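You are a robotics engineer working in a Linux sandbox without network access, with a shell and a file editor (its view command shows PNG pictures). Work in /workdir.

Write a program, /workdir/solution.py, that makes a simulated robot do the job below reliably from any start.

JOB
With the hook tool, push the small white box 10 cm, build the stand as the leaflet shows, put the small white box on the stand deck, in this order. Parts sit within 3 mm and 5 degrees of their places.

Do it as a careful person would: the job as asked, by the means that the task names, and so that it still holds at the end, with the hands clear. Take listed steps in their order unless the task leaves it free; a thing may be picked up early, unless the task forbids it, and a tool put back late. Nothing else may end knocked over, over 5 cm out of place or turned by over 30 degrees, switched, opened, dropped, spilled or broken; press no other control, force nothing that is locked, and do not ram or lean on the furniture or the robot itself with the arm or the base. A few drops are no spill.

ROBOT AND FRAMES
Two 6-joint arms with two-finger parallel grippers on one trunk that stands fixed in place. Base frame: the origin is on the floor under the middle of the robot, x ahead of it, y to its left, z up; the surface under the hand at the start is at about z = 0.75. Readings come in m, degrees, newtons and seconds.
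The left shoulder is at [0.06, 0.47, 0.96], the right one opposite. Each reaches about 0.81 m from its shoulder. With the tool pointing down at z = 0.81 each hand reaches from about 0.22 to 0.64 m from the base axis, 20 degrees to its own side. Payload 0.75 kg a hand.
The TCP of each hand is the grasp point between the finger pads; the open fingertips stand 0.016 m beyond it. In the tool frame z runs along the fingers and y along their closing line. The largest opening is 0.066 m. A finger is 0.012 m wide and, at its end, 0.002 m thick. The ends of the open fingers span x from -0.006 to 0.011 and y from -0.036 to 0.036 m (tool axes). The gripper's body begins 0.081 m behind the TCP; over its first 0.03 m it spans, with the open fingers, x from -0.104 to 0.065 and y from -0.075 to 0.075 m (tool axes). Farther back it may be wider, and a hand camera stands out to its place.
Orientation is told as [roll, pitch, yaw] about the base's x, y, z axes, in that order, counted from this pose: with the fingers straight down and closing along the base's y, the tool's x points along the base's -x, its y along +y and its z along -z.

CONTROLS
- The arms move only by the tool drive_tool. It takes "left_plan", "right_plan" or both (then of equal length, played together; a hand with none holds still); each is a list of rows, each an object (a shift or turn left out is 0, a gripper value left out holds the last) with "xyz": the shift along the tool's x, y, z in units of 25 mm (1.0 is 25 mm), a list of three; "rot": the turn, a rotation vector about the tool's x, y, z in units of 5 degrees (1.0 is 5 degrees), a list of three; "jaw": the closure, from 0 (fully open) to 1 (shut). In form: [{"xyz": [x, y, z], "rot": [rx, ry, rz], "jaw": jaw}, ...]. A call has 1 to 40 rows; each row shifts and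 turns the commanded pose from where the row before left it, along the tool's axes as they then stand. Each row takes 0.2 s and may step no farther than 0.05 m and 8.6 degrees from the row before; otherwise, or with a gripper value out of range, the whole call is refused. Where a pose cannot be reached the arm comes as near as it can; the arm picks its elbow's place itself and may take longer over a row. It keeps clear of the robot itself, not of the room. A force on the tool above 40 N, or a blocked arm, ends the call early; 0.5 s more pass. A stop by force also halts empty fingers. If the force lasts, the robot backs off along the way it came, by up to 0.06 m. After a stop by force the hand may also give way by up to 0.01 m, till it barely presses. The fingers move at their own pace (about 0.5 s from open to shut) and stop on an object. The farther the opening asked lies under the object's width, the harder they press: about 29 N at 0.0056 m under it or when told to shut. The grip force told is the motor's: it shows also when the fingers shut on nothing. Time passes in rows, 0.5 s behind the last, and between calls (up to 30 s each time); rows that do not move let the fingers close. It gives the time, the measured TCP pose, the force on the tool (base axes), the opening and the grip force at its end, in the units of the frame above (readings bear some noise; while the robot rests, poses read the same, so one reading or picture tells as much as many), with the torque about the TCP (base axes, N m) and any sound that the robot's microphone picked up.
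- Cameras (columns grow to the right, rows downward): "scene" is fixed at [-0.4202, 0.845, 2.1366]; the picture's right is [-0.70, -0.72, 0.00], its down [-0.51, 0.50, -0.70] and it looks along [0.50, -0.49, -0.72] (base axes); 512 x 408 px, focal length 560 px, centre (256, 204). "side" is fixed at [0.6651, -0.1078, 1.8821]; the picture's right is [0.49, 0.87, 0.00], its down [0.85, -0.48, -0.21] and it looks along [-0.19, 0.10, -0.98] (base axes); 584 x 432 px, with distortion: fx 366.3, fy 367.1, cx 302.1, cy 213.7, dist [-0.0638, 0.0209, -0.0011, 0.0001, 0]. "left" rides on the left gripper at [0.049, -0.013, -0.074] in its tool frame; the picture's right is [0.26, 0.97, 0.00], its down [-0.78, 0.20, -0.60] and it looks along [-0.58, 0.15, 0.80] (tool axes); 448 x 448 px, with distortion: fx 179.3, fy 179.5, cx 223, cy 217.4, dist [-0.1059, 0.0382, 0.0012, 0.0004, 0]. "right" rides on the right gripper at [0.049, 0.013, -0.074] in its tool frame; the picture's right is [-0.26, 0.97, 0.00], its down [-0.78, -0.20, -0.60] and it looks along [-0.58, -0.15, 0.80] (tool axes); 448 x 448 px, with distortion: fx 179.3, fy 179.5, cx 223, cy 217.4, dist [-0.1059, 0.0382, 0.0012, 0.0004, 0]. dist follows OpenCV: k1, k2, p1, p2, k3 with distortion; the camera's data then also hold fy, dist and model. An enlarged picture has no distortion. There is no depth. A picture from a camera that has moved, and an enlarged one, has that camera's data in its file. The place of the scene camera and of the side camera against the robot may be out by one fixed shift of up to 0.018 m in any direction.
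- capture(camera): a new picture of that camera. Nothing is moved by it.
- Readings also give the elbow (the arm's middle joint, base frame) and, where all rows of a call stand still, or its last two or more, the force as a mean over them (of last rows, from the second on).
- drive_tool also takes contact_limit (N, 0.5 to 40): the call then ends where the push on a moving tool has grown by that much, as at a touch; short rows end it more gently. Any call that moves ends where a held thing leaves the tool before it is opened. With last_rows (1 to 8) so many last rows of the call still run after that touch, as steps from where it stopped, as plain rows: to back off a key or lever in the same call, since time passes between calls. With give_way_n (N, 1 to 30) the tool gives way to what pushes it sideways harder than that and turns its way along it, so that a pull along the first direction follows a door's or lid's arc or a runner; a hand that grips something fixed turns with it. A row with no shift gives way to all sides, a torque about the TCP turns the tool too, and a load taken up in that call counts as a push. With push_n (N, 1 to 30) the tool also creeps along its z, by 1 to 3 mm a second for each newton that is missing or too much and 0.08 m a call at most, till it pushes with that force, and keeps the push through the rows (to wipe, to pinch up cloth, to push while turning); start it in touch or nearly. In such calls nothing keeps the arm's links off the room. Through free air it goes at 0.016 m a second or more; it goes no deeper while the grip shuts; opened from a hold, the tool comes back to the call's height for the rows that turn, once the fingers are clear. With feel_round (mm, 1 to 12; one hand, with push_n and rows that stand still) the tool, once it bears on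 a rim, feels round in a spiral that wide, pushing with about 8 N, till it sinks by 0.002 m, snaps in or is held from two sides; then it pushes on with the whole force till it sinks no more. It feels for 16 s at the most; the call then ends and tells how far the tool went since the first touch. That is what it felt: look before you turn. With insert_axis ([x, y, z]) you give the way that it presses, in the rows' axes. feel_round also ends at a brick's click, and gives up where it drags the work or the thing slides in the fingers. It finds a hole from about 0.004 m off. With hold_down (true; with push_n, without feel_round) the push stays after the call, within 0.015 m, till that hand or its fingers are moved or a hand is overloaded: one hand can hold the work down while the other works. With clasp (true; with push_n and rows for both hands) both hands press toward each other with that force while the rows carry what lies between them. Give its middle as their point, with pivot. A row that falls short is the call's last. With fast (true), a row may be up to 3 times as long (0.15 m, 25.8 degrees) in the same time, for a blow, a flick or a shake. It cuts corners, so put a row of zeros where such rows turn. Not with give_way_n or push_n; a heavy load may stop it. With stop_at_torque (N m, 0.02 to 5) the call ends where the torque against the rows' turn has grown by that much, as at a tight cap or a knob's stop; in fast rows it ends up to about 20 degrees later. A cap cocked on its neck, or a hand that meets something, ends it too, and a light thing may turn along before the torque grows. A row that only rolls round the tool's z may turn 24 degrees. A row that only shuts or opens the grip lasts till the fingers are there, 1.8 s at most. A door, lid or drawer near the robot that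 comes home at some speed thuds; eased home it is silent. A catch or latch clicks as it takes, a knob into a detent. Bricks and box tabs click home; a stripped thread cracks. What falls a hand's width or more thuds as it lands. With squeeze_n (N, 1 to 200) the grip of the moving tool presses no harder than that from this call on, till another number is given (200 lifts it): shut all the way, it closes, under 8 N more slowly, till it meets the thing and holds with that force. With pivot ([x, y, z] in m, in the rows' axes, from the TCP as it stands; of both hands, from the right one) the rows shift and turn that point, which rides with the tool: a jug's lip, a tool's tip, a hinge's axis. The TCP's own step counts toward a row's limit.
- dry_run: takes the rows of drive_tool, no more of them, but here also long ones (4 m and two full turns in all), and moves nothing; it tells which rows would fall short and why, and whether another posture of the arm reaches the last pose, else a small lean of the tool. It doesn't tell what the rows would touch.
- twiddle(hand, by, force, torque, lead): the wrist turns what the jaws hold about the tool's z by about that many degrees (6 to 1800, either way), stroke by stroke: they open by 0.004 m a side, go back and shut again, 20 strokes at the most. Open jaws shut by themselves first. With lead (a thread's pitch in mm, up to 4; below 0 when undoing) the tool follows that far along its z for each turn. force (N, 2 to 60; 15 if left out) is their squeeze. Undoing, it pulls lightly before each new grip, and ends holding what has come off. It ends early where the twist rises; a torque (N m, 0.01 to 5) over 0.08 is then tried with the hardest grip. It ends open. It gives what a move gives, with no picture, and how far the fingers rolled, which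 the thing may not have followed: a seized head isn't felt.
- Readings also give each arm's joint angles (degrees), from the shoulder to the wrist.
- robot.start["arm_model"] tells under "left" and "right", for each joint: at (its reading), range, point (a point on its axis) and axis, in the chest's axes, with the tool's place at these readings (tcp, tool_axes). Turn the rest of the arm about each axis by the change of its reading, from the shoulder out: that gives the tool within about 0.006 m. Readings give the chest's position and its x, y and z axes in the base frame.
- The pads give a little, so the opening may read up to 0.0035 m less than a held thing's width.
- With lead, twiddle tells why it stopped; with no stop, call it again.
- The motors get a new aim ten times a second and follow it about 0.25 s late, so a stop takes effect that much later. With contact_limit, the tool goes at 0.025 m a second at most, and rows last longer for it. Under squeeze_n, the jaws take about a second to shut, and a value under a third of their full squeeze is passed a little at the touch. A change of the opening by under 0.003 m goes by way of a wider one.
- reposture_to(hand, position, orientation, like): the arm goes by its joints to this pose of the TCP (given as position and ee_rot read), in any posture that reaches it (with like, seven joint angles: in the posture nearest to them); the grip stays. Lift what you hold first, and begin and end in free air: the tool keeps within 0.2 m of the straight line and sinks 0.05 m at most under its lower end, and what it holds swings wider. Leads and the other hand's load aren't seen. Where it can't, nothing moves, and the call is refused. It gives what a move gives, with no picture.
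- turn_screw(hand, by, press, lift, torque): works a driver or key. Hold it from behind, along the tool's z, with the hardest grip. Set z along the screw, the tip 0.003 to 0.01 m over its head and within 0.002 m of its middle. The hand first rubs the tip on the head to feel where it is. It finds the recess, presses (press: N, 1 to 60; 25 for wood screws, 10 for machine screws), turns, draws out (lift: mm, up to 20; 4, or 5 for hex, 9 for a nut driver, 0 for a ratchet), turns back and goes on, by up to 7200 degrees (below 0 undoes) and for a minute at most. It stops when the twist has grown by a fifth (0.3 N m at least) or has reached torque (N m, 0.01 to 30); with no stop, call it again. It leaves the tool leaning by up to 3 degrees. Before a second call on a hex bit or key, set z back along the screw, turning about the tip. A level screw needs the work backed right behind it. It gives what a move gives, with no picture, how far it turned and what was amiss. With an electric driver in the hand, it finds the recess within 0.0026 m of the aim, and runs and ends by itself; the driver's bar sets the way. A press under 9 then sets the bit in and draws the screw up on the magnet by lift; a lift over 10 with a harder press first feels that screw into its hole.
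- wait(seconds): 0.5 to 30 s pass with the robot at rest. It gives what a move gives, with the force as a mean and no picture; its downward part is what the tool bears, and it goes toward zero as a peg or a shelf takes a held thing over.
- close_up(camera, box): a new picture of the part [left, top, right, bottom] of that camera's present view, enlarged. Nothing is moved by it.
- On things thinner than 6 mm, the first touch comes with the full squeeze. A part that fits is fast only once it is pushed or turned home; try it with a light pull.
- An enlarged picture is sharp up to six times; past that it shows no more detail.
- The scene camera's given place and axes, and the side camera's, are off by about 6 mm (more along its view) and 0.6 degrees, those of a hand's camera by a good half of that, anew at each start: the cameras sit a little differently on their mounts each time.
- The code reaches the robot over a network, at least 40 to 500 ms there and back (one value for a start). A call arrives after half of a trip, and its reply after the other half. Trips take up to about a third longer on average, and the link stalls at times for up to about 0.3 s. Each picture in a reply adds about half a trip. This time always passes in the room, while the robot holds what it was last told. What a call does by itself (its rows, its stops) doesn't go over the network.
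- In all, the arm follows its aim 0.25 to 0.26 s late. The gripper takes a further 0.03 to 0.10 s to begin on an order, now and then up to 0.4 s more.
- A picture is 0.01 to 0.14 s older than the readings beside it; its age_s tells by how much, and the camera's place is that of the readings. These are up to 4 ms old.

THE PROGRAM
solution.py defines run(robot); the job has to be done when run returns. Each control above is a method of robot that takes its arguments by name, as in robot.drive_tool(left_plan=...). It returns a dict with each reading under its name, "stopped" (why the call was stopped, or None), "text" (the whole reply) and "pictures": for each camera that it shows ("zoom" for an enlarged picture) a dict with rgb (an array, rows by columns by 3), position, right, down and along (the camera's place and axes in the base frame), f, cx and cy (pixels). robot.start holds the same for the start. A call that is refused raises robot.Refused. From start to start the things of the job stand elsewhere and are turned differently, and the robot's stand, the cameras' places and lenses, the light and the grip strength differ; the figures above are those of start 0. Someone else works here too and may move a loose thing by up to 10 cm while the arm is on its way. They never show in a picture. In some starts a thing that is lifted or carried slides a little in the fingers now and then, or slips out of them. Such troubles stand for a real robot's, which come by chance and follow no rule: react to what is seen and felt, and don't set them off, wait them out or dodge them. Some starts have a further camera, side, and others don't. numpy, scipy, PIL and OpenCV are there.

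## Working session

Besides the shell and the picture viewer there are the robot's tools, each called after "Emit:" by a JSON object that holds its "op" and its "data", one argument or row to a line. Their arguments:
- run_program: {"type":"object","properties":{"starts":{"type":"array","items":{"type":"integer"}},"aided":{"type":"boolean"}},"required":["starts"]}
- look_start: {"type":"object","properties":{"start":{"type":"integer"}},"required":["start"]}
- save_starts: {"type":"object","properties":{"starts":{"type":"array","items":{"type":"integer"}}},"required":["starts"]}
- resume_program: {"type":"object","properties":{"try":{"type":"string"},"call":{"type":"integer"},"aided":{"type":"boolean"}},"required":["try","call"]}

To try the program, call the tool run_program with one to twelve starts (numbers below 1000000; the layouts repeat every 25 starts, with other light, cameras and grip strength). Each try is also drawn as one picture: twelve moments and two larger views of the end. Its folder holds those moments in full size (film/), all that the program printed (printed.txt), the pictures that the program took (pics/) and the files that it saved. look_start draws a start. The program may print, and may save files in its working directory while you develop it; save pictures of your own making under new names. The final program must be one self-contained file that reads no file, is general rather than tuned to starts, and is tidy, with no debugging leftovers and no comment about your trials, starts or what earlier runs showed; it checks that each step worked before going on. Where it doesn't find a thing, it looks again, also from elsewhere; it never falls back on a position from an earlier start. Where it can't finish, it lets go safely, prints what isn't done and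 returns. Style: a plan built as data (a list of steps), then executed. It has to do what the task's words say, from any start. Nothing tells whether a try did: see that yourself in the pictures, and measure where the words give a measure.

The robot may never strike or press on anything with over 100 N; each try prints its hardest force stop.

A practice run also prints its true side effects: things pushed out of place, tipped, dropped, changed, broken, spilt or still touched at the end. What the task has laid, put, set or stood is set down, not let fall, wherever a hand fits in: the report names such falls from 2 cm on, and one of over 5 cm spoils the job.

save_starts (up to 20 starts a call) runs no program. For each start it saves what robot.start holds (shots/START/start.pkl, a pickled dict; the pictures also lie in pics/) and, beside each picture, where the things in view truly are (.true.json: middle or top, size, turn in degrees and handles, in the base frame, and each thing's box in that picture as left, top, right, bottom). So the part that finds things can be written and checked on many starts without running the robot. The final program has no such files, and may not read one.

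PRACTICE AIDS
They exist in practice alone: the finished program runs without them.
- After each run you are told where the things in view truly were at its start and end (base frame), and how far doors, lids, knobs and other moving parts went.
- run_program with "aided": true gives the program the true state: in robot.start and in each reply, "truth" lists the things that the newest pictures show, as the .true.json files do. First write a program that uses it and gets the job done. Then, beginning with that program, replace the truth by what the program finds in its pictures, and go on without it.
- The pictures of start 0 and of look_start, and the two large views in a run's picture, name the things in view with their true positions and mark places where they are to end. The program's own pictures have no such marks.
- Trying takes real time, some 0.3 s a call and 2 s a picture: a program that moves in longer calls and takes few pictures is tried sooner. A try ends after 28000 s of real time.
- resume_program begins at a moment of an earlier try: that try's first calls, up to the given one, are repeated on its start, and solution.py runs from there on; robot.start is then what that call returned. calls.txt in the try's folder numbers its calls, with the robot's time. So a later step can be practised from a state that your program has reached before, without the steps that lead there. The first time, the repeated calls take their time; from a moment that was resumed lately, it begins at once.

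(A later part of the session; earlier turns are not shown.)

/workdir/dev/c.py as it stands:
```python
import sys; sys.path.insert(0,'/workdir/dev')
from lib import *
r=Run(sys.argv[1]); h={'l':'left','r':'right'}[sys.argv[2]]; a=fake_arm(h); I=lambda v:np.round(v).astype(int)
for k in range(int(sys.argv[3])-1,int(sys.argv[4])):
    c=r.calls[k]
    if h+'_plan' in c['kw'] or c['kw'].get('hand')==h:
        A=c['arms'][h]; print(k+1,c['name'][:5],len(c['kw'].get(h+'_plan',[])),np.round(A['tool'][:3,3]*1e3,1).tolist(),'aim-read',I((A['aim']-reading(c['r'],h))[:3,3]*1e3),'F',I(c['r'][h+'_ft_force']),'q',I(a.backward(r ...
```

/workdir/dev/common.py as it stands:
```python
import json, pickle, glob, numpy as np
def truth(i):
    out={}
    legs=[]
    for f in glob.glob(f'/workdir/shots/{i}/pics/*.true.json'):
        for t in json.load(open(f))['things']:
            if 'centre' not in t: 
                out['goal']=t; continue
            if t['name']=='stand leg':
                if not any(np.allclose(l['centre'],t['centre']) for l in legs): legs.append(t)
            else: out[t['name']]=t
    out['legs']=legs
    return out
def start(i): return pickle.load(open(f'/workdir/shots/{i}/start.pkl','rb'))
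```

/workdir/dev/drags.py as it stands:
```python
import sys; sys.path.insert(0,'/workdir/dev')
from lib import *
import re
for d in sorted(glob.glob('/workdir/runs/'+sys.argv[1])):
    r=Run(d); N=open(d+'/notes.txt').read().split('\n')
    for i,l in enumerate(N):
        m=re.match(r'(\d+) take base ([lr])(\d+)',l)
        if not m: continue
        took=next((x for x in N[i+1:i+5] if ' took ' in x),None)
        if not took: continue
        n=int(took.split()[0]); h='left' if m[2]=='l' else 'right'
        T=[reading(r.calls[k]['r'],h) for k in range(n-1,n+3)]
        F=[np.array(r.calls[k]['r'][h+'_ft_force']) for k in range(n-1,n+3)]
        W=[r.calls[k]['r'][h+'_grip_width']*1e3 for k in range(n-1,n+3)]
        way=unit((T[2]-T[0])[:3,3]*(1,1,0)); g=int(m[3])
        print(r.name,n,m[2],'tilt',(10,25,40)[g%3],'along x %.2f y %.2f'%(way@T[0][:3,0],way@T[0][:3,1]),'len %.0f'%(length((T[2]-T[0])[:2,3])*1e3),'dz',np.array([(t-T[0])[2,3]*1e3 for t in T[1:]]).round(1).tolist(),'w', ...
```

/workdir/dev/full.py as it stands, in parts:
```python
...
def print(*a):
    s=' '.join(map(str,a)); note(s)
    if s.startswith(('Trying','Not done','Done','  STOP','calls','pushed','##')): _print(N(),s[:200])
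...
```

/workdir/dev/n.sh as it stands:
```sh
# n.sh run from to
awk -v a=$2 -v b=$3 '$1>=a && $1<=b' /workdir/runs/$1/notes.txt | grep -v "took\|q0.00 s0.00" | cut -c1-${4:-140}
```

View /workdir/runs/019_start50/film.png

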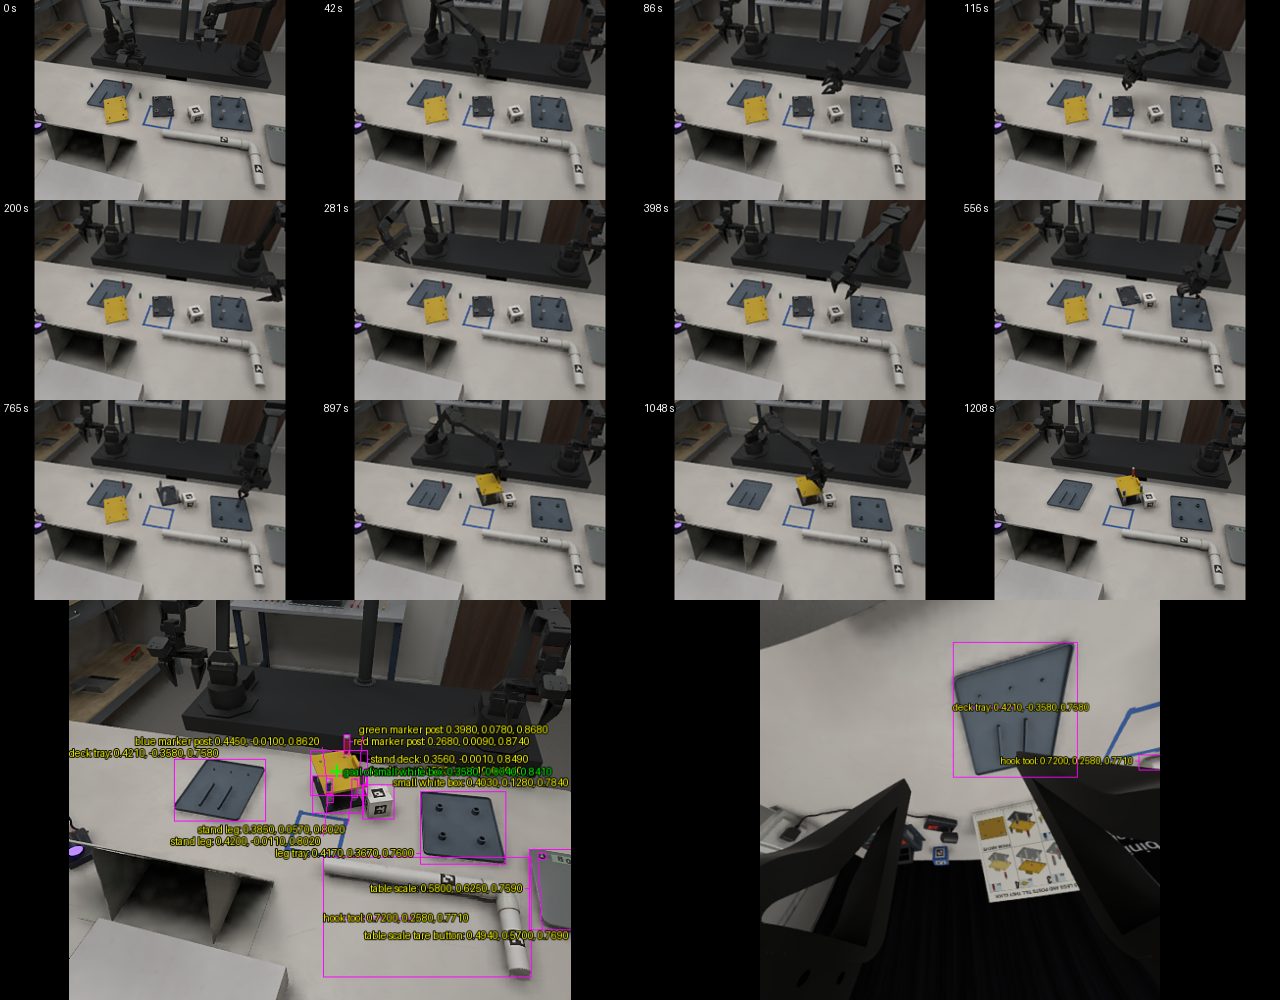

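```bash
cd /workdir && bash dev/n.sh 019_start44 622 700 150; python dev/c.py 019_start44 l 632 638; echo; bash dev/n.sh 019_start49 570 628 150;  python dev/c.py 019_start49 l 583 590
```

```text
622 p148 sight l box q0.85 s1.00 ok at [624.4 231.3 749.7] [0.2 0.0 26.8] d[-0.3 0.3 -0.2] err[5.5 -6.8 -0.3] y-63 t0
623 p149 sight l box q0.86 s1.00 ok at [624.1 231.5 749.7] [0.3 0.1 26.8] d[-0.3 0.2 -0.0] err[5.2 -6.7 -0.3] y-63 t0
623 take box l0 leeway 5
627 p150 sight l box q0.76 s1.00 ok at [624.5 232.0 750.5] [0.1 0.1 26.7] d[0.4 0.5 0.8] err[5.6 -6.0 0.5] y-63 t0
631 settle 1 nudges, miss [-0.1 -0.1 -0.6 -0.1 0.1 -0.1]
635   STOP 635 stopped in row 11 (left hand): the held thing left the tool; the commanded pose is now the measured one
637 Trying to put the box on the deck: the box has left the fingers.
637 release box at [623.9 232.6 778.8] [0.2 0.2 26.9] w0.6
644 p151 seek box at [624.1 232.6]: 1
647 p152 sight l box q0.73 s1.00 ok at [626.1 256.2 749.3] [0.1 -0.4 4.2] d[-0.3 -0.0 -0.2] err[4.9 -6.9 -0.7] y-86 t0
648 p153 sight l box q0.74 s1.00 ok at [626.4 256.2 749.8] [0.3 -0.5 4.2] d[0.3 0.1 0.5] err[5.2 -7.0 -0.2] y-86 t0
651 p154 sight l hook q0.82 s0.91 ok at [791.5 474.6 777.2] [-0.9 0.8 -142.3] d[0.1 -0.1 -0.3] err[3.6 -8.0 1.9] y-142 t1
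651 take hook l41 leeway 14
655 p155 sight l hook q0.99 s0.41 ok at [791.7 474.6 776.9] [-0.9 0.4 -142.5] d[0.2 -0.0 -0.2] err[3.2 -7.7 3.3] y-142 t1
659 settle 1 nudges, miss [-0.4 -0.2 -0.7 0.1 -0.1 -0.1]
662 p156 hold l hook q0.84 w39.5 [0.9 0.2 0.1 1.1 0.0 -0.4] err[3.4 -8.5 4.0] y-142 t1
665 p157 hold l hook q0.88 w39.5 [-0.2 0.0 0.3 0.1 0.1 0.1] err[1.8 -5.2 3.4] y-178 t2
668 settle 1 nudges, miss [0.2 -0.1 -0.3 0.1 0.1 0.0]
669 release hook at [718.9 171.1 777.5] [-1.1 1.0 -178.3] w39.5
675 p158 sight l hook q0.92 s0.90 ok at [720.1 170.3 774.5] [-0.7 0.8 -178.3] d[1.2 -0.8 -2.9] err[3.2 -7.2 -0.3] y-178 t1
678 p159 sight l box q0.80 s1.00 ok at [626.2 256.2 750.5] [0.2 -0.1 4.2] d[-0.2 -0.1 0.7] err[5.1 -7.0 0.5] y-86 t0
678 take box l0 leeway 12
682 p160 sight l box q0.77 s1.00 ok at [626.4 257.0 750.9] [0.1 -0.1 4.3] d[0.2 0.9 0.3] err[5.4 -6.0 0.9] y-86 t0
686 settle 1 nudges, miss [0.1 -0.6 -0.2 0.3 0.0 -0.1]
691 p161 hold l box q0.78 w60.2 [-0.1 0.7 0.1 0.6 -0.2 0.9] err[5.7 -6.5 0.3] y-86 t0
694 p162 hold l box q0.77 w60.2 [0.2 -0.1 -0.1 0.5 0.1 0.4] err[2.6 -6.7 -0.6] y-127 t0
695 p163 sight l deck q0.83 s0.47 ok at [353.4 -9.0 832.3] [-0.5 -0.4 52.7] d[-0.6 -0.3 -1.0] err[3.2 -6.0 -0.7] y53 t0
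698 p164 hold l box q0.76 w60.2 [0.1 0.0 -0.1 0.0 0.3 0.0] err[2.7 -6.3 -0.3] y-126 t1
632 repos 0 [584.2, 212.5, 776.9] aim-read [ 5 -1  9] F [-30  15   2] q [-27  62  41   4  78 -49] w65.8
634 drive 5 [584.7, 212.8, 777.2] aim-read [ 4 -1  8] F [-15   8   3] q [-27  62  41   4  78 -50] w60.8
635 drive 11 [583.9, 213.6, 806.6] aim-read [ 9 -5 32] F [-6  3  2] q [-27  60  40   4  82 -50] w29.1
636 repos 0 [583.0, 213.9, 802.7] aim-read [1 0 4] F [0 0 5] q [-27  60  40   4  82 -50] w8.4
637 drive 4 [584.3, 212.5, 805.5] aim-read [ 9 -4 34] F [17 -9 -5] q [-27  60  40   4  82 -50] w0.6
638 drive 2 [584.8, 212.3, 807.4] aim-read [ 8 -4 32] F [10 -6 -6] q [-27  60  40   4  82 -50] w66.1

572 p135 sight l deck q1.00 s0.26 ok at [322.0 -21.8 833.0] [0.0 -0.2 -122.4] d[-1.0 0.1 -2.2] err[4.0 1.3 -0.0] y-122 t0
573 p136 sight l box q0.85 s1.00 ok at [320.5 -20.0 840.0] [-0.0 -0.1 -31.1] d[1.3 0.5 -0.4] err[4.4 1.0 -1.0] y-121 t0
573 sits box True dz 1.1 xy 2.8
573 == put the hook back (1293 s)
576 p137 sight l hook q0.86 s0.90 ok at [695.0 177.1 772.1] [-0.0 0.2 -173.0] d[-0.5 -0.3 -0.3] err[3.2 0.9 0.2] y-173 t1
576 take hook l36 leeway 16
580 p138 sight l hook q0.99 s0.41 ok at [694.4 176.6 773.7] [-0.5 0.1 -173.1] d[-0.7 -0.5 1.6] err[2.3 0.8 1.6] y-173 t1
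586 settle 2 nudges, miss [0.3 0.1 0.2 -0.0 0.0 -0.0]
588   STOP 588 stopped in row 11 (left hand): the held thing left the tool; the commanded pose is now the measured one
589 Trying to put the hook back: the left arm was stopped (stopped in row 11 (left hand): the held thing left the tool; the commanded pose is now the 
589 release hook at [693.0 178.1 797.2] [-1.3 -0.4 -173.0] w0.0
595 p139 seek hook at [494.8 67.7]: 1
598 p140 sight l hook q0.88 s0.85 ok at [692.0 177.7 772.6] [-0.4 1.1 -172.3] d[-1.4 -0.5 -0.2] err[3.6 0.1 -2.8] y-172 t1
599 p141 sight l hook q0.88 s0.85 ok at [692.3 177.4 772.9] [-0.5 1.2 -172.4] d[0.2 -0.3 0.3] err[3.7 0.1 -3.3] y-172 t1
599 take hook l36 leeway 17
603 p142 sight l hook q0.96 s0.41 ok at [691.4 177.5 774.3] [-1.3 0.7 -172.6] d[-0.9 0.0 1.4] err[2.4 0.8 -1.1] y-172 t1
607 settle 1 nudges, miss [0.9 0.2 0.2 -0.2 0.3 -0.0]
610 p143 hold l hook q0.87 w39.3 [1.0 -0.0 -1.2 0.3 0.7 -0.4] err[1.7 0.7 0.9] y-172 t1
614 p144 hold l hook q0.87 w39.3 [0.0 -0.0 -0.1 0.0 0.1 0.1] err[3.9 -1.9 0.8] y-89 t2
619 settle 2 nudges, miss [0.1 -0.5 -0.4 0.2 -0.0 -0.1]
620 release hook at [570.0 367.1 775.9] [-1.0 0.9 -89.0] w39.3
626 p145 sight l hook q0.86 s0.90 ok at [568.7 367.5 776.2] [-1.4 0.8 -89.0] d[-1.3 0.3 0.4] err[1.7 -1.5 0.1] y-89 t1
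626 == clear the hands (1398 s)
628 Done.
628 calls 628 pics 146 clock 1405.7 cpu 186
583 repos 0 [542.3, 162.4, 784.1] aim-read [ 5 -4  8] F [-20  10   4] q [-28  52  61 -13  62 -34] w56.3
585 repos 0 [543.4, 160.9, 785.4] aim-read [ 5 -4 16] F [ 3 -1  1] q [-28  52  61 -13  62 -34] w56.3
587 drive 5 [543.0, 160.1, 786.1] aim-read [ 5 -4 15] F [ 3 -1  0] q [-29  52  61 -13  63 -34] w39.4
588 drive 11 [543.4, 161.1, 814.6] aim-read [ 8 -5 32] F [-3  0  0] q [-29  49  59 -12  66 -35] w0.0
589 repos 0 [542.2, 161.8, 810.4] aim-read [ 1 -1  4] F [-2  0  4] q [-29  50  60 -12  66 -35] w0.0
590 drive 2 [542.1, 162.4, 809.3] aim-read [ 1 -1  5] F [-7  4  3] q [-29  50  60 -12  66 -35] w56.1
```

```bash
cd /workdir && python dev/drags.py '019*'; for r in 44 45 52; do grep -B4 -A6 "isn't seen" runs/019_start$r/notes.txt | grep -v " NO " | cut -c1-130; done; python dev/c.py 019_start47 r 179 184
```

```text
019_start41 260 l tilt 10 along x -0.08 y -1.00 len 75 dz [-0.1, 0.8, 0.7] w [21.1, 21.1, 21.8, 21.8] gf 21.3 F [3.6, 22.5, 2.5] 
019_start43 201 l tilt 10 along x 0.11 y -0.99 len 90 dz [0.1, 1.2, 1.2] w [20.9, 20.9, 21.7, 21.7] gf 32.9 F [8.4, -2.4, -7.7] 
019_start44 200 r tilt 10 along x 0.32 y 0.95 len 105 dz [0.9, 4.7, 3.0] w [20.7, 20.7, 21.0, 21.0] gf 22.4 F [16.0, 14.9, -7.1] 
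019_start44 248 r tilt 10 along x 0.34 y 0.94 len 110 dz [0.8, 2.8, 2.3] w [20.7, 20.7, 21.0, 21.0] gf 21.5 F [16.8, 12.4, -6.8] 
019_start44 278 l tilt 10 along x 0.33 y 0.94 len 28 dz [0.1, 1.0, 1.0] w [21.8, 21.8, 21.3, 21.3] gf 21.7 F [11.8, -25.9, -10.6] 
019_start45 231 l tilt 25 along x 0.72 y -0.60 len 2 dz [0.3, 0.5, 0.3] w [21.6, 21.4, 21.4, 21.4] gf 27.8 F [-26.0, 15.7, -1.5] STOP
019_start45 249 l tilt 25 along x 0.03 y -1.00 len 194 dz [0.3, 2.5, 3.7] w [21.6, 21.4, 21.3, 21.1] gf 28.0 F [21.4, -9.2, -5.1] 
019_start45 280 r tilt 10 along x 0.15 y 0.99 len 47 dz [0.1, 0.5, 0.5] w [21.6, 21.4, 20.9, 20.9] gf 28.5 F [17.0, 23.6, -10.8] 
019_start47 218 l tilt 10 along x 0.16 y -0.99 len 83 dz [-0.1, 0.6, 0.7] w [21.8, 21.8, 21.9, 21.9] gf 33.1 F [16.2, -15.9, -3.5] 
019_start48 247 l tilt 10 along x -0.41 y -0.91 len 88 dz [0.2, 0.3, 0.3] w [21.1, 21.1, 21.8, 21.8] gf 32.8 F [-0.5, 22.4, 2.8] 
019_start49 196 r tilt 10 along x -0.05 y 1.00 len 79 dz [0.4, 3.1, 2.1] w [21.3, 21.3, 21.4, 21.6] gf 21.9 F [17.5, 17.4, -10.2] 
019_start50 216 l tilt 10 along x 0.20 y -0.98 len 102 dz [0.3, 0.4, 0.3] w [21.5, 21.5, 21.1, 21.1] gf 32.7 F [14.8, -10.5, -9.3] 
019_start52 237 r tilt 10 along x -0.14 y 0.99 len 187 dz [-0.1, 1.1, 0.7] w [21.7, 21.7, 21.7, 21.7] gf 32.7 F [0.7, -25.6, 8.5] 
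019_start53 232 r tilt 10 along x 0.20 y 0.98 len 113 dz [0.6, 1.6, 1.5] w [20.7, 20.7, 21.1, 21.1] gf 32.8 F [15.2, 10.4, -8.6] 
019_start53 260 r tilt 10 along x -0.29 y 0.95 len 14 dz [0.3, 0.2, 0.6] w [21.8, 21.8, 21.8, 21.6] gf 32.8 F [-2.1, -21.4, 1.5] 
019_start61 198 l tilt 10 along x 0.07 y -1.00 len 82 dz [0.1, -0.1, -0.1] w [21.8, 21.8, 20.7, 20.7] gf 32.9 F [17.7, -13.1, -10.2] 
019_start67 194 l tilt 10 along x -0.09 y -0.99 len 194 dz [0.1, -1.0, -1.1] w [21.2, 21.2, 21.5, 21.5] gf 30.0 F [-4.2, 27.3, -0.7] 
218 p55 sight r base q0.92 s1.00 ok at [362.8 -14.2 750.4] [-0.1 -0.0 70.0] d[-0.2 -0.1 0.6] err[3.8 -6.2 1.9] y70 t0
219 p56 sight r base q0.91 s1.00 ok at [362.7 -14.3 750.4] [-0.2 -0.0 69.9] d[-0.1 -0.1 0.0] err[3.7 -6.3 1.9] y70 t0
219 take base l189 leeway 27
225 Trying to draw the base within reach: the base isn't seen where it was.
234 p60 seek base at [362.7 -14.3]: 1
237 p61 sight l base q0.91 s1.00 ok at [453.1 -15.3 750.5] [0.1 -0.2 71.8] d[0.6 0.7 1.3] err[3.1 -6.3 2.0] y72 t0
237 take base r54 leeway 24
243 p62 sight r base q0.81 s0.97 ok at [452.6 -16.2 750.3] [0.2 0.0 71.8] d[-0.4 -0.9 -0.2] err[2.7 -7.2 1.8] y72 t0
203 == draw the base within reach (514 s)
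206 p57 sight l base q0.93 s1.00 ok at [508.6 33.0 750.0] [-0.0 -0.2 175.5] d[-0.1 0.4 -0.0] err[2.6 7.0 1.5] y-5 t0
206 take base l123 leeway 19
210 Trying to draw the base within reach: the base isn't seen where it was.
219 p61 seek base at [508.6 33.0]: 1
222 p62 sight l base q0.85 s1.00 ok at [607.0 42.9 749.7] [0.1 0.1 -2.7] d[-0.7 -0.1 -0.0] err[2.0 7.8 1.2] y-3 t0
222 take base l97 leeway 9
226 p63 sight l base q0.82 s0.86 ok at [607.0 42.3 749.7] [-0.1 0.0 -2.6] d[-0.0 -0.6 0.0] err[2.0 7.3 1.2] y-3 t0
206 release green post at [333.6 -180.0 749.7] [-0.8 -0.4 59.9] w14.3
212 p55 sight r green post q0.93 s1.00 ok at [333.5 -179.3 748.4] [-0.3 0.4 59.8] d[-0.1 0.7 -1.4] err[2.4 2.9 -1.1] y69 t0
212 take base r154 leeway 19
216 Trying to draw the base within reach: the base isn't seen where it was.
225 p59 seek base at [447.8 -102.3]: 1
228 p60 sight r base q0.92 s1.00 ok at [524.1 -119.1 749.3] [0.1 -0.0 129.3] d[-0.4 -0.1 -0.1] err[2.2 2.9 0.8] y-51 t0
228 take base r207 leeway 23
232 p61 sight r base q0.85 s0.97 ok at [524.7 -118.7 749.7] [0.0 -0.1 129.4] d[0.6 0.4 0.4] err[2.7 3.3 1.2] y-51 t0
179 drive 32 [420.5, 145.4, 999.5] aim-read [ 0  3 14] F [-14 -30  -4] q [ 64  49  38 -18  44  56] w65.9
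180 repos 0 [420.4, 145.7, 999.8] aim-read [ 0  3 14] F [-14 -32  -4] q [ 64  49  38 -18  44  55] w65.9
182 drive 32 [424.7, 137.8, 1000.1] aim-read [-109 -606   42] F [-2 -4  0] q [ 63  48  40 -18  44  55] w65.9
183 repos 0 [424.5, 137.5, 995.1] aim-read [0 0 5] F [2 5 6] q [ 63  48  40 -18  44  55] w65.9
184 drive 31 [306.7, -459.4, 1041.2] aim-read [-4 -1  5] F [13  2  5] q [  4 -28 121  -2  75   2] w65.9
```

```bash
cd /workdir && cat dev/fake.py dev/fakeall.sh; ls dev shots | head -90 | tr '\n' ' '
```

```text
"""Kinematic-only run of the job on true layouts."""
import sys; sys.path.insert(0,'/workdir/dev')
import lib; from lib import *
from common import truth,start
import traceback
class Robot:
    class Refused(Exception): pass
    def __init__(s,i): s.start=start(i); s.rows=0
def setread(a,T):
    R=a.link.readings; R[a.side+'_position']=T[:3,3]; R[a.side+'_ee_rot']=Rotation.from_matrix(T[:3,:3]@DOWN).as_euler('xyz',True)
def drive(a,rows,**k):
    a.link.robot.rows+=len(rows); setread(a,a.aim)
    for r in rows:
        if 'jaw' in r: a.link.readings[a.side+'_grip_width']=a.grip.width if r['jaw']==1 else WIDEST*(1-r['jaw'])
Arm.drive=drive; Arm.lag=lambda a,j:0; Arm.strain=lambda *a:0; Arm.nudge=lambda a,g:(setattr(a,'aim',g),setread(a,g)); Arm.anchor=lambda a:1
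Bench.sight=lambda *a:True
def ch(b,a): a.load.pose=a.tool@a.hold; return True
lib.see_hold=ch; lib.sits=lambda *a:True; Arm.press=lambda a,*k:setattr(a.link,'clicked',True); lib.print=lambda *a:0
def make(i):
    T=truth(i); b=Bench(Robot(i))
    b.base.pose=tp(T['stand base']); b.box.pose=tp(T['small white box']); b.hook.pose=tp(T['hook tool'],0)@pose((-.2085,-.0835,0)); b.deck.pose=tp(T['stand deck'],-.016)
    for l,t in zip(b.legs,T['legs']): l.pose=tp(t)
    for c,p in b.posts.items():
        t=T.get(c+' marker post',dict(centre=[.3,-.5+.05*len(c),.77],yaw=0,foot_top_z=[.75],tilt=0)); p.pose=tp(t)
        if t['tilt']>60: p.pose=flat(*t['centre'][:2],float(__import__('os').environ.get('LY',50))*DEG,.758)@pose(axes=turn(90*DEG*Y))@pose(-p.centre)
    b.trays[0].pose=tp(T['leg tray']); b.trays[1].pose=tp(T['deck tray']) if 'deck tray' in T else flat(.38,-.36,-np.pi/2)
    h=b.hook.pose; b.leaflet.pose=tp(T['box stand leaflet'])@pose((0,-.094,0)) if 'box stand leaflet' in T else flat(.68,place(h,(.44,0,0))[1]-.26,-np.pi/2)
    for t in b.things: t.home=t.pose
    return b
def paint(im,b,things,col):
    P=lambda p:tuple(map(int,(190-p[1]*280,280-p[0]*280)))
    for t in things:
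        for q in cover(t.shape,t.pose) if isinstance(t,Thing) else cover(*t): cv2.circle(im,P(q),max(1,int(q[3]*280)),col,-1)
def desc(a,g):
    return '%s%d'%(a.side[0],(list(a.load.grips)+list(a.load.knobs)).index(g))
if __name__=='__main__':
  for i in map(int,sys.argv[1:]):
    b=make(i); im=np.full((240,380,3),255,np.uint8); paint(im,b,b.things,(200,200,200)); out=[]; t0=time.time()
    def tk(b,a,t,g,tool,f=take): f(b,a,t,g,tool); out.append('%s:%s/%d'%(t.name[:4],desc(a,g),a.leeway(a.tool)/DEG))
    def rl(a,f=release): out[-1]+='>%d'%(a.leeway(a.tool)/DEG); f(a)
    def bs(b,h,f=best_stroke):
        r=f(b,h); o=b.box.pose[:3,3]
        if len(h)==1 and b.holder(b.hook):
            s=r[1]; w=unit((s[3]-s[1])[:3,3]); paint(im,b,[(HOOK,s[1])],(255,180,120)); b.next=flat(*(o)[:2],bearing(w))
        return r
    def st(a,*k,f=Arm.settle if not hasattr(Arm,'_s') else Arm._s):
        Arm._s=f; f(a,*k)
        if getattr(b,"next",None) is not None: b.box.pose=b.next; b.next=None
    lib.take,lib.release,lib.best_stroke,Arm.settle=tk,rl,bs,st
    try:
        clear_hands(b); push_box(b); paint(im,b,[b.box],(0,0,255)); lay_hook(b); paint(im,b,[b.hook],(0,160,0)); draw_base(b); paint(im,b,[b.base],(0,0,0))
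        paint(im,b,b.posts.values(),(255,0,255))
        for k in range(4): fit_leg(b,k)
        fit_deck(b)
        for c in PINS: fit_post(b,c)
        check_deck(b); put_box(b); return_hook(b); clear_hands(b)
    except Failed as e: out.append('FAILED %s @%s'%(e,[f.name for f in traceback.extract_tb(e.__traceback__)][1:]))
    print(i,'%.0fs rows %d'%(time.time()-t0,b.link.robot.rows),' '.join(out),flush=True); cv2.putText(im,str(i),(5,20),0,.6,(0,0,0)); cv2.imwrite('/tmp/f%02d.png'%i,im)
cd /workdir; export OMP_NUM_THREADS=1 OPENBLAS_NUM_THREADS=1
python dev/fake.py $(seq 0 2 24) > /tmp/o0 2>&1 & python dev/fake.py $(seq 1 2 24) > /tmp/o1 2>&1; wait; cat /tmp/o0 /tmp/o1 | sort -n
python -c "
import sys; sys.path.insert(0,'dev')
from lib import *
sheet([cv2.imread('/tmp/f%02d.png'%i) for i in range(25)],5)"
dev: build.py c.py cal1.py cal2.py cal3.py cal4.py common.py d1.py d2.py drags.py ed.py explib.py f2.py f3.py fake.py fakeall.sh fric.py full.py ins.py jlog.py l1.py l2.py lib.py m1.py m2.py mont.py n.sh odd.py old_seek.py push.py runlog.py s1.py t.py t2.py tail.py v.py v0.py x1.py x2.py x3.py x4.py x5.py x6.py x7.py xc.py  shots: 0 1 10 11 12 13 14 15 16 17 18 19 2 20 21 22 23 24 25 26 27 28 29 3 4 5 6 7 8 9 
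```

```bash
cd /workdir && cat > /tmp/d.py <<'E'
import sys; sys.path.insert(0,'/workdir/dev')
from common import truth
for i in range(25):
    T=truth(i); f=lambda k:'%4d %4d %4d'%(T[k]['centre'][0]*1e3,T[k]['centre'][1]*1e3,T[k]['yaw']) if k in T else '   -    -    -'
    print('%2d'%i,'|'.join(f(k) for k in ('leg tray','deck tray','stand base','small white box','hook tool','stand deck','box stand leaflet')))
E
python /tmp/d.py
```

```text
 0  417  367  -85| 421 -358  -91| 453  -16   16| 500  175  -61| 719  260  -87| 548 -272   27|   -    -    -
 1  388  418 -113| 353 -351  -96| 483 -102 -169| 453  190   93| 721  298  -82| 446 -384   10|   -    -    -
 2  359  410  -83| 365 -339  -84| 446 -104  -56| 705  267 -101| 683  312  -84| 463 -345  -30| 728 -261  -98
 3  485  416  -79| 461 -322  -86| 497  -34   61| 554  174   46| 828  224  -80| 577 -356  129|   -    -    -
 4  375  494  -88| 358 -213  -99| 411  164 -104| 774  447 -104| 730  376  -82| 520 -230 -123| 741 -181  -91
 5  377  406 -100| 371 -350  -92| 423  144  -25| 705  349  -74| 707  226  -79| 439 -194   -1|   -    -    -
 6  416  437  -84| 417 -351  -77| 466  172  -95| 701  252  -82| 713  219  -80| 537 -329   41|   -    -    -
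 7  388  410  -81| 375 -336  -94| 470   -2  -88| 734  319  -80| 660  228  -90| 393 -416  -60|   -    -    -
 8  360  436  -92| 363 -365  -89| 465  -26 -104| 702  343 -124| 715  298  -77| 452 -275   -6|   -    -    -
 9  383  324  -98|   -    -    -| 426   10 -169| 728  272  -59| 700  157  -78| 507 -403  135|   -    -    -
10  382  419  -80| 366 -349  -82| 437  -12  146| 750  354 -115| 709  220  -81| 452 -279    9|   -    -    -
11  381  407  -87| 366 -361  -84| 420   -5  -78| 406  204 -106| 720  246  -77| 514 -379  -29| 746 -238  -89
12  382  417 -100| 365 -330  -90| 420  -45  124| 691  420  -83| 718  279  -85| 428 -239 -167|   -    -    -
13  359  434  -91| 364 -313  -93| 414  -14   -5| 730  286  -72| 722  256  -84| 506 -271 -134|   -    -    -
14  377  416  -84| 386 -328  -96| 404  -93   33| 754  388  -69| 695  256  -79| 456 -304  143| 699 -246  -97
15  373  435  -98| 374 -313  -80| 438  177   -8| 761  348  -96| 711  318  -75| 469 -206 -148|   -    -    -
16  369  484  -99| 384 -240  -85| 393   61  -16| 442  222  135| 699  343  -79| 420 -199  -85| 707 -220  -90
17  436  474  -87| 422 -282  -73| 494  192   97| 732  417  -88| 701  354  -90| 524 -242   -4| 745 -195  -93
18  363  435  -97| 372 -342  -90| 407   44  120| 684  392 -126| 671  284  -84| 462 -328  107|   -    -    -
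19  387  406  -87| 364 -361  -96| 434   46  100| 712  293  -78| 708  252  -82| 437 -412   59|   -    -    -
20  419  359  -97|   -    -    -| 506   27   -5| 745  339  -74| 751  241  -83| 475 -464   94|   -    -    -
21  371  391  -92| 370 -344  -90| 407   92   96| 715  405  -85| 692  278  -78| 540 -175  -82|   -    -    -
22  364  393 -104| 376 -374  -76| 419   30  -11| 724  303 -114| 669  286  -90| 514 -224  -65|   -    -    -
23  357  339  -92| 368 -448  -82| 392   83  158| 682  265  -86| 682  154  -81| 498 -246  176|   -    -    -
24  382  333  -95|   -    -    -| 394   -2   63| 717  246  -71| 653  161  -89| 516 -407  119|   -    -    -
```

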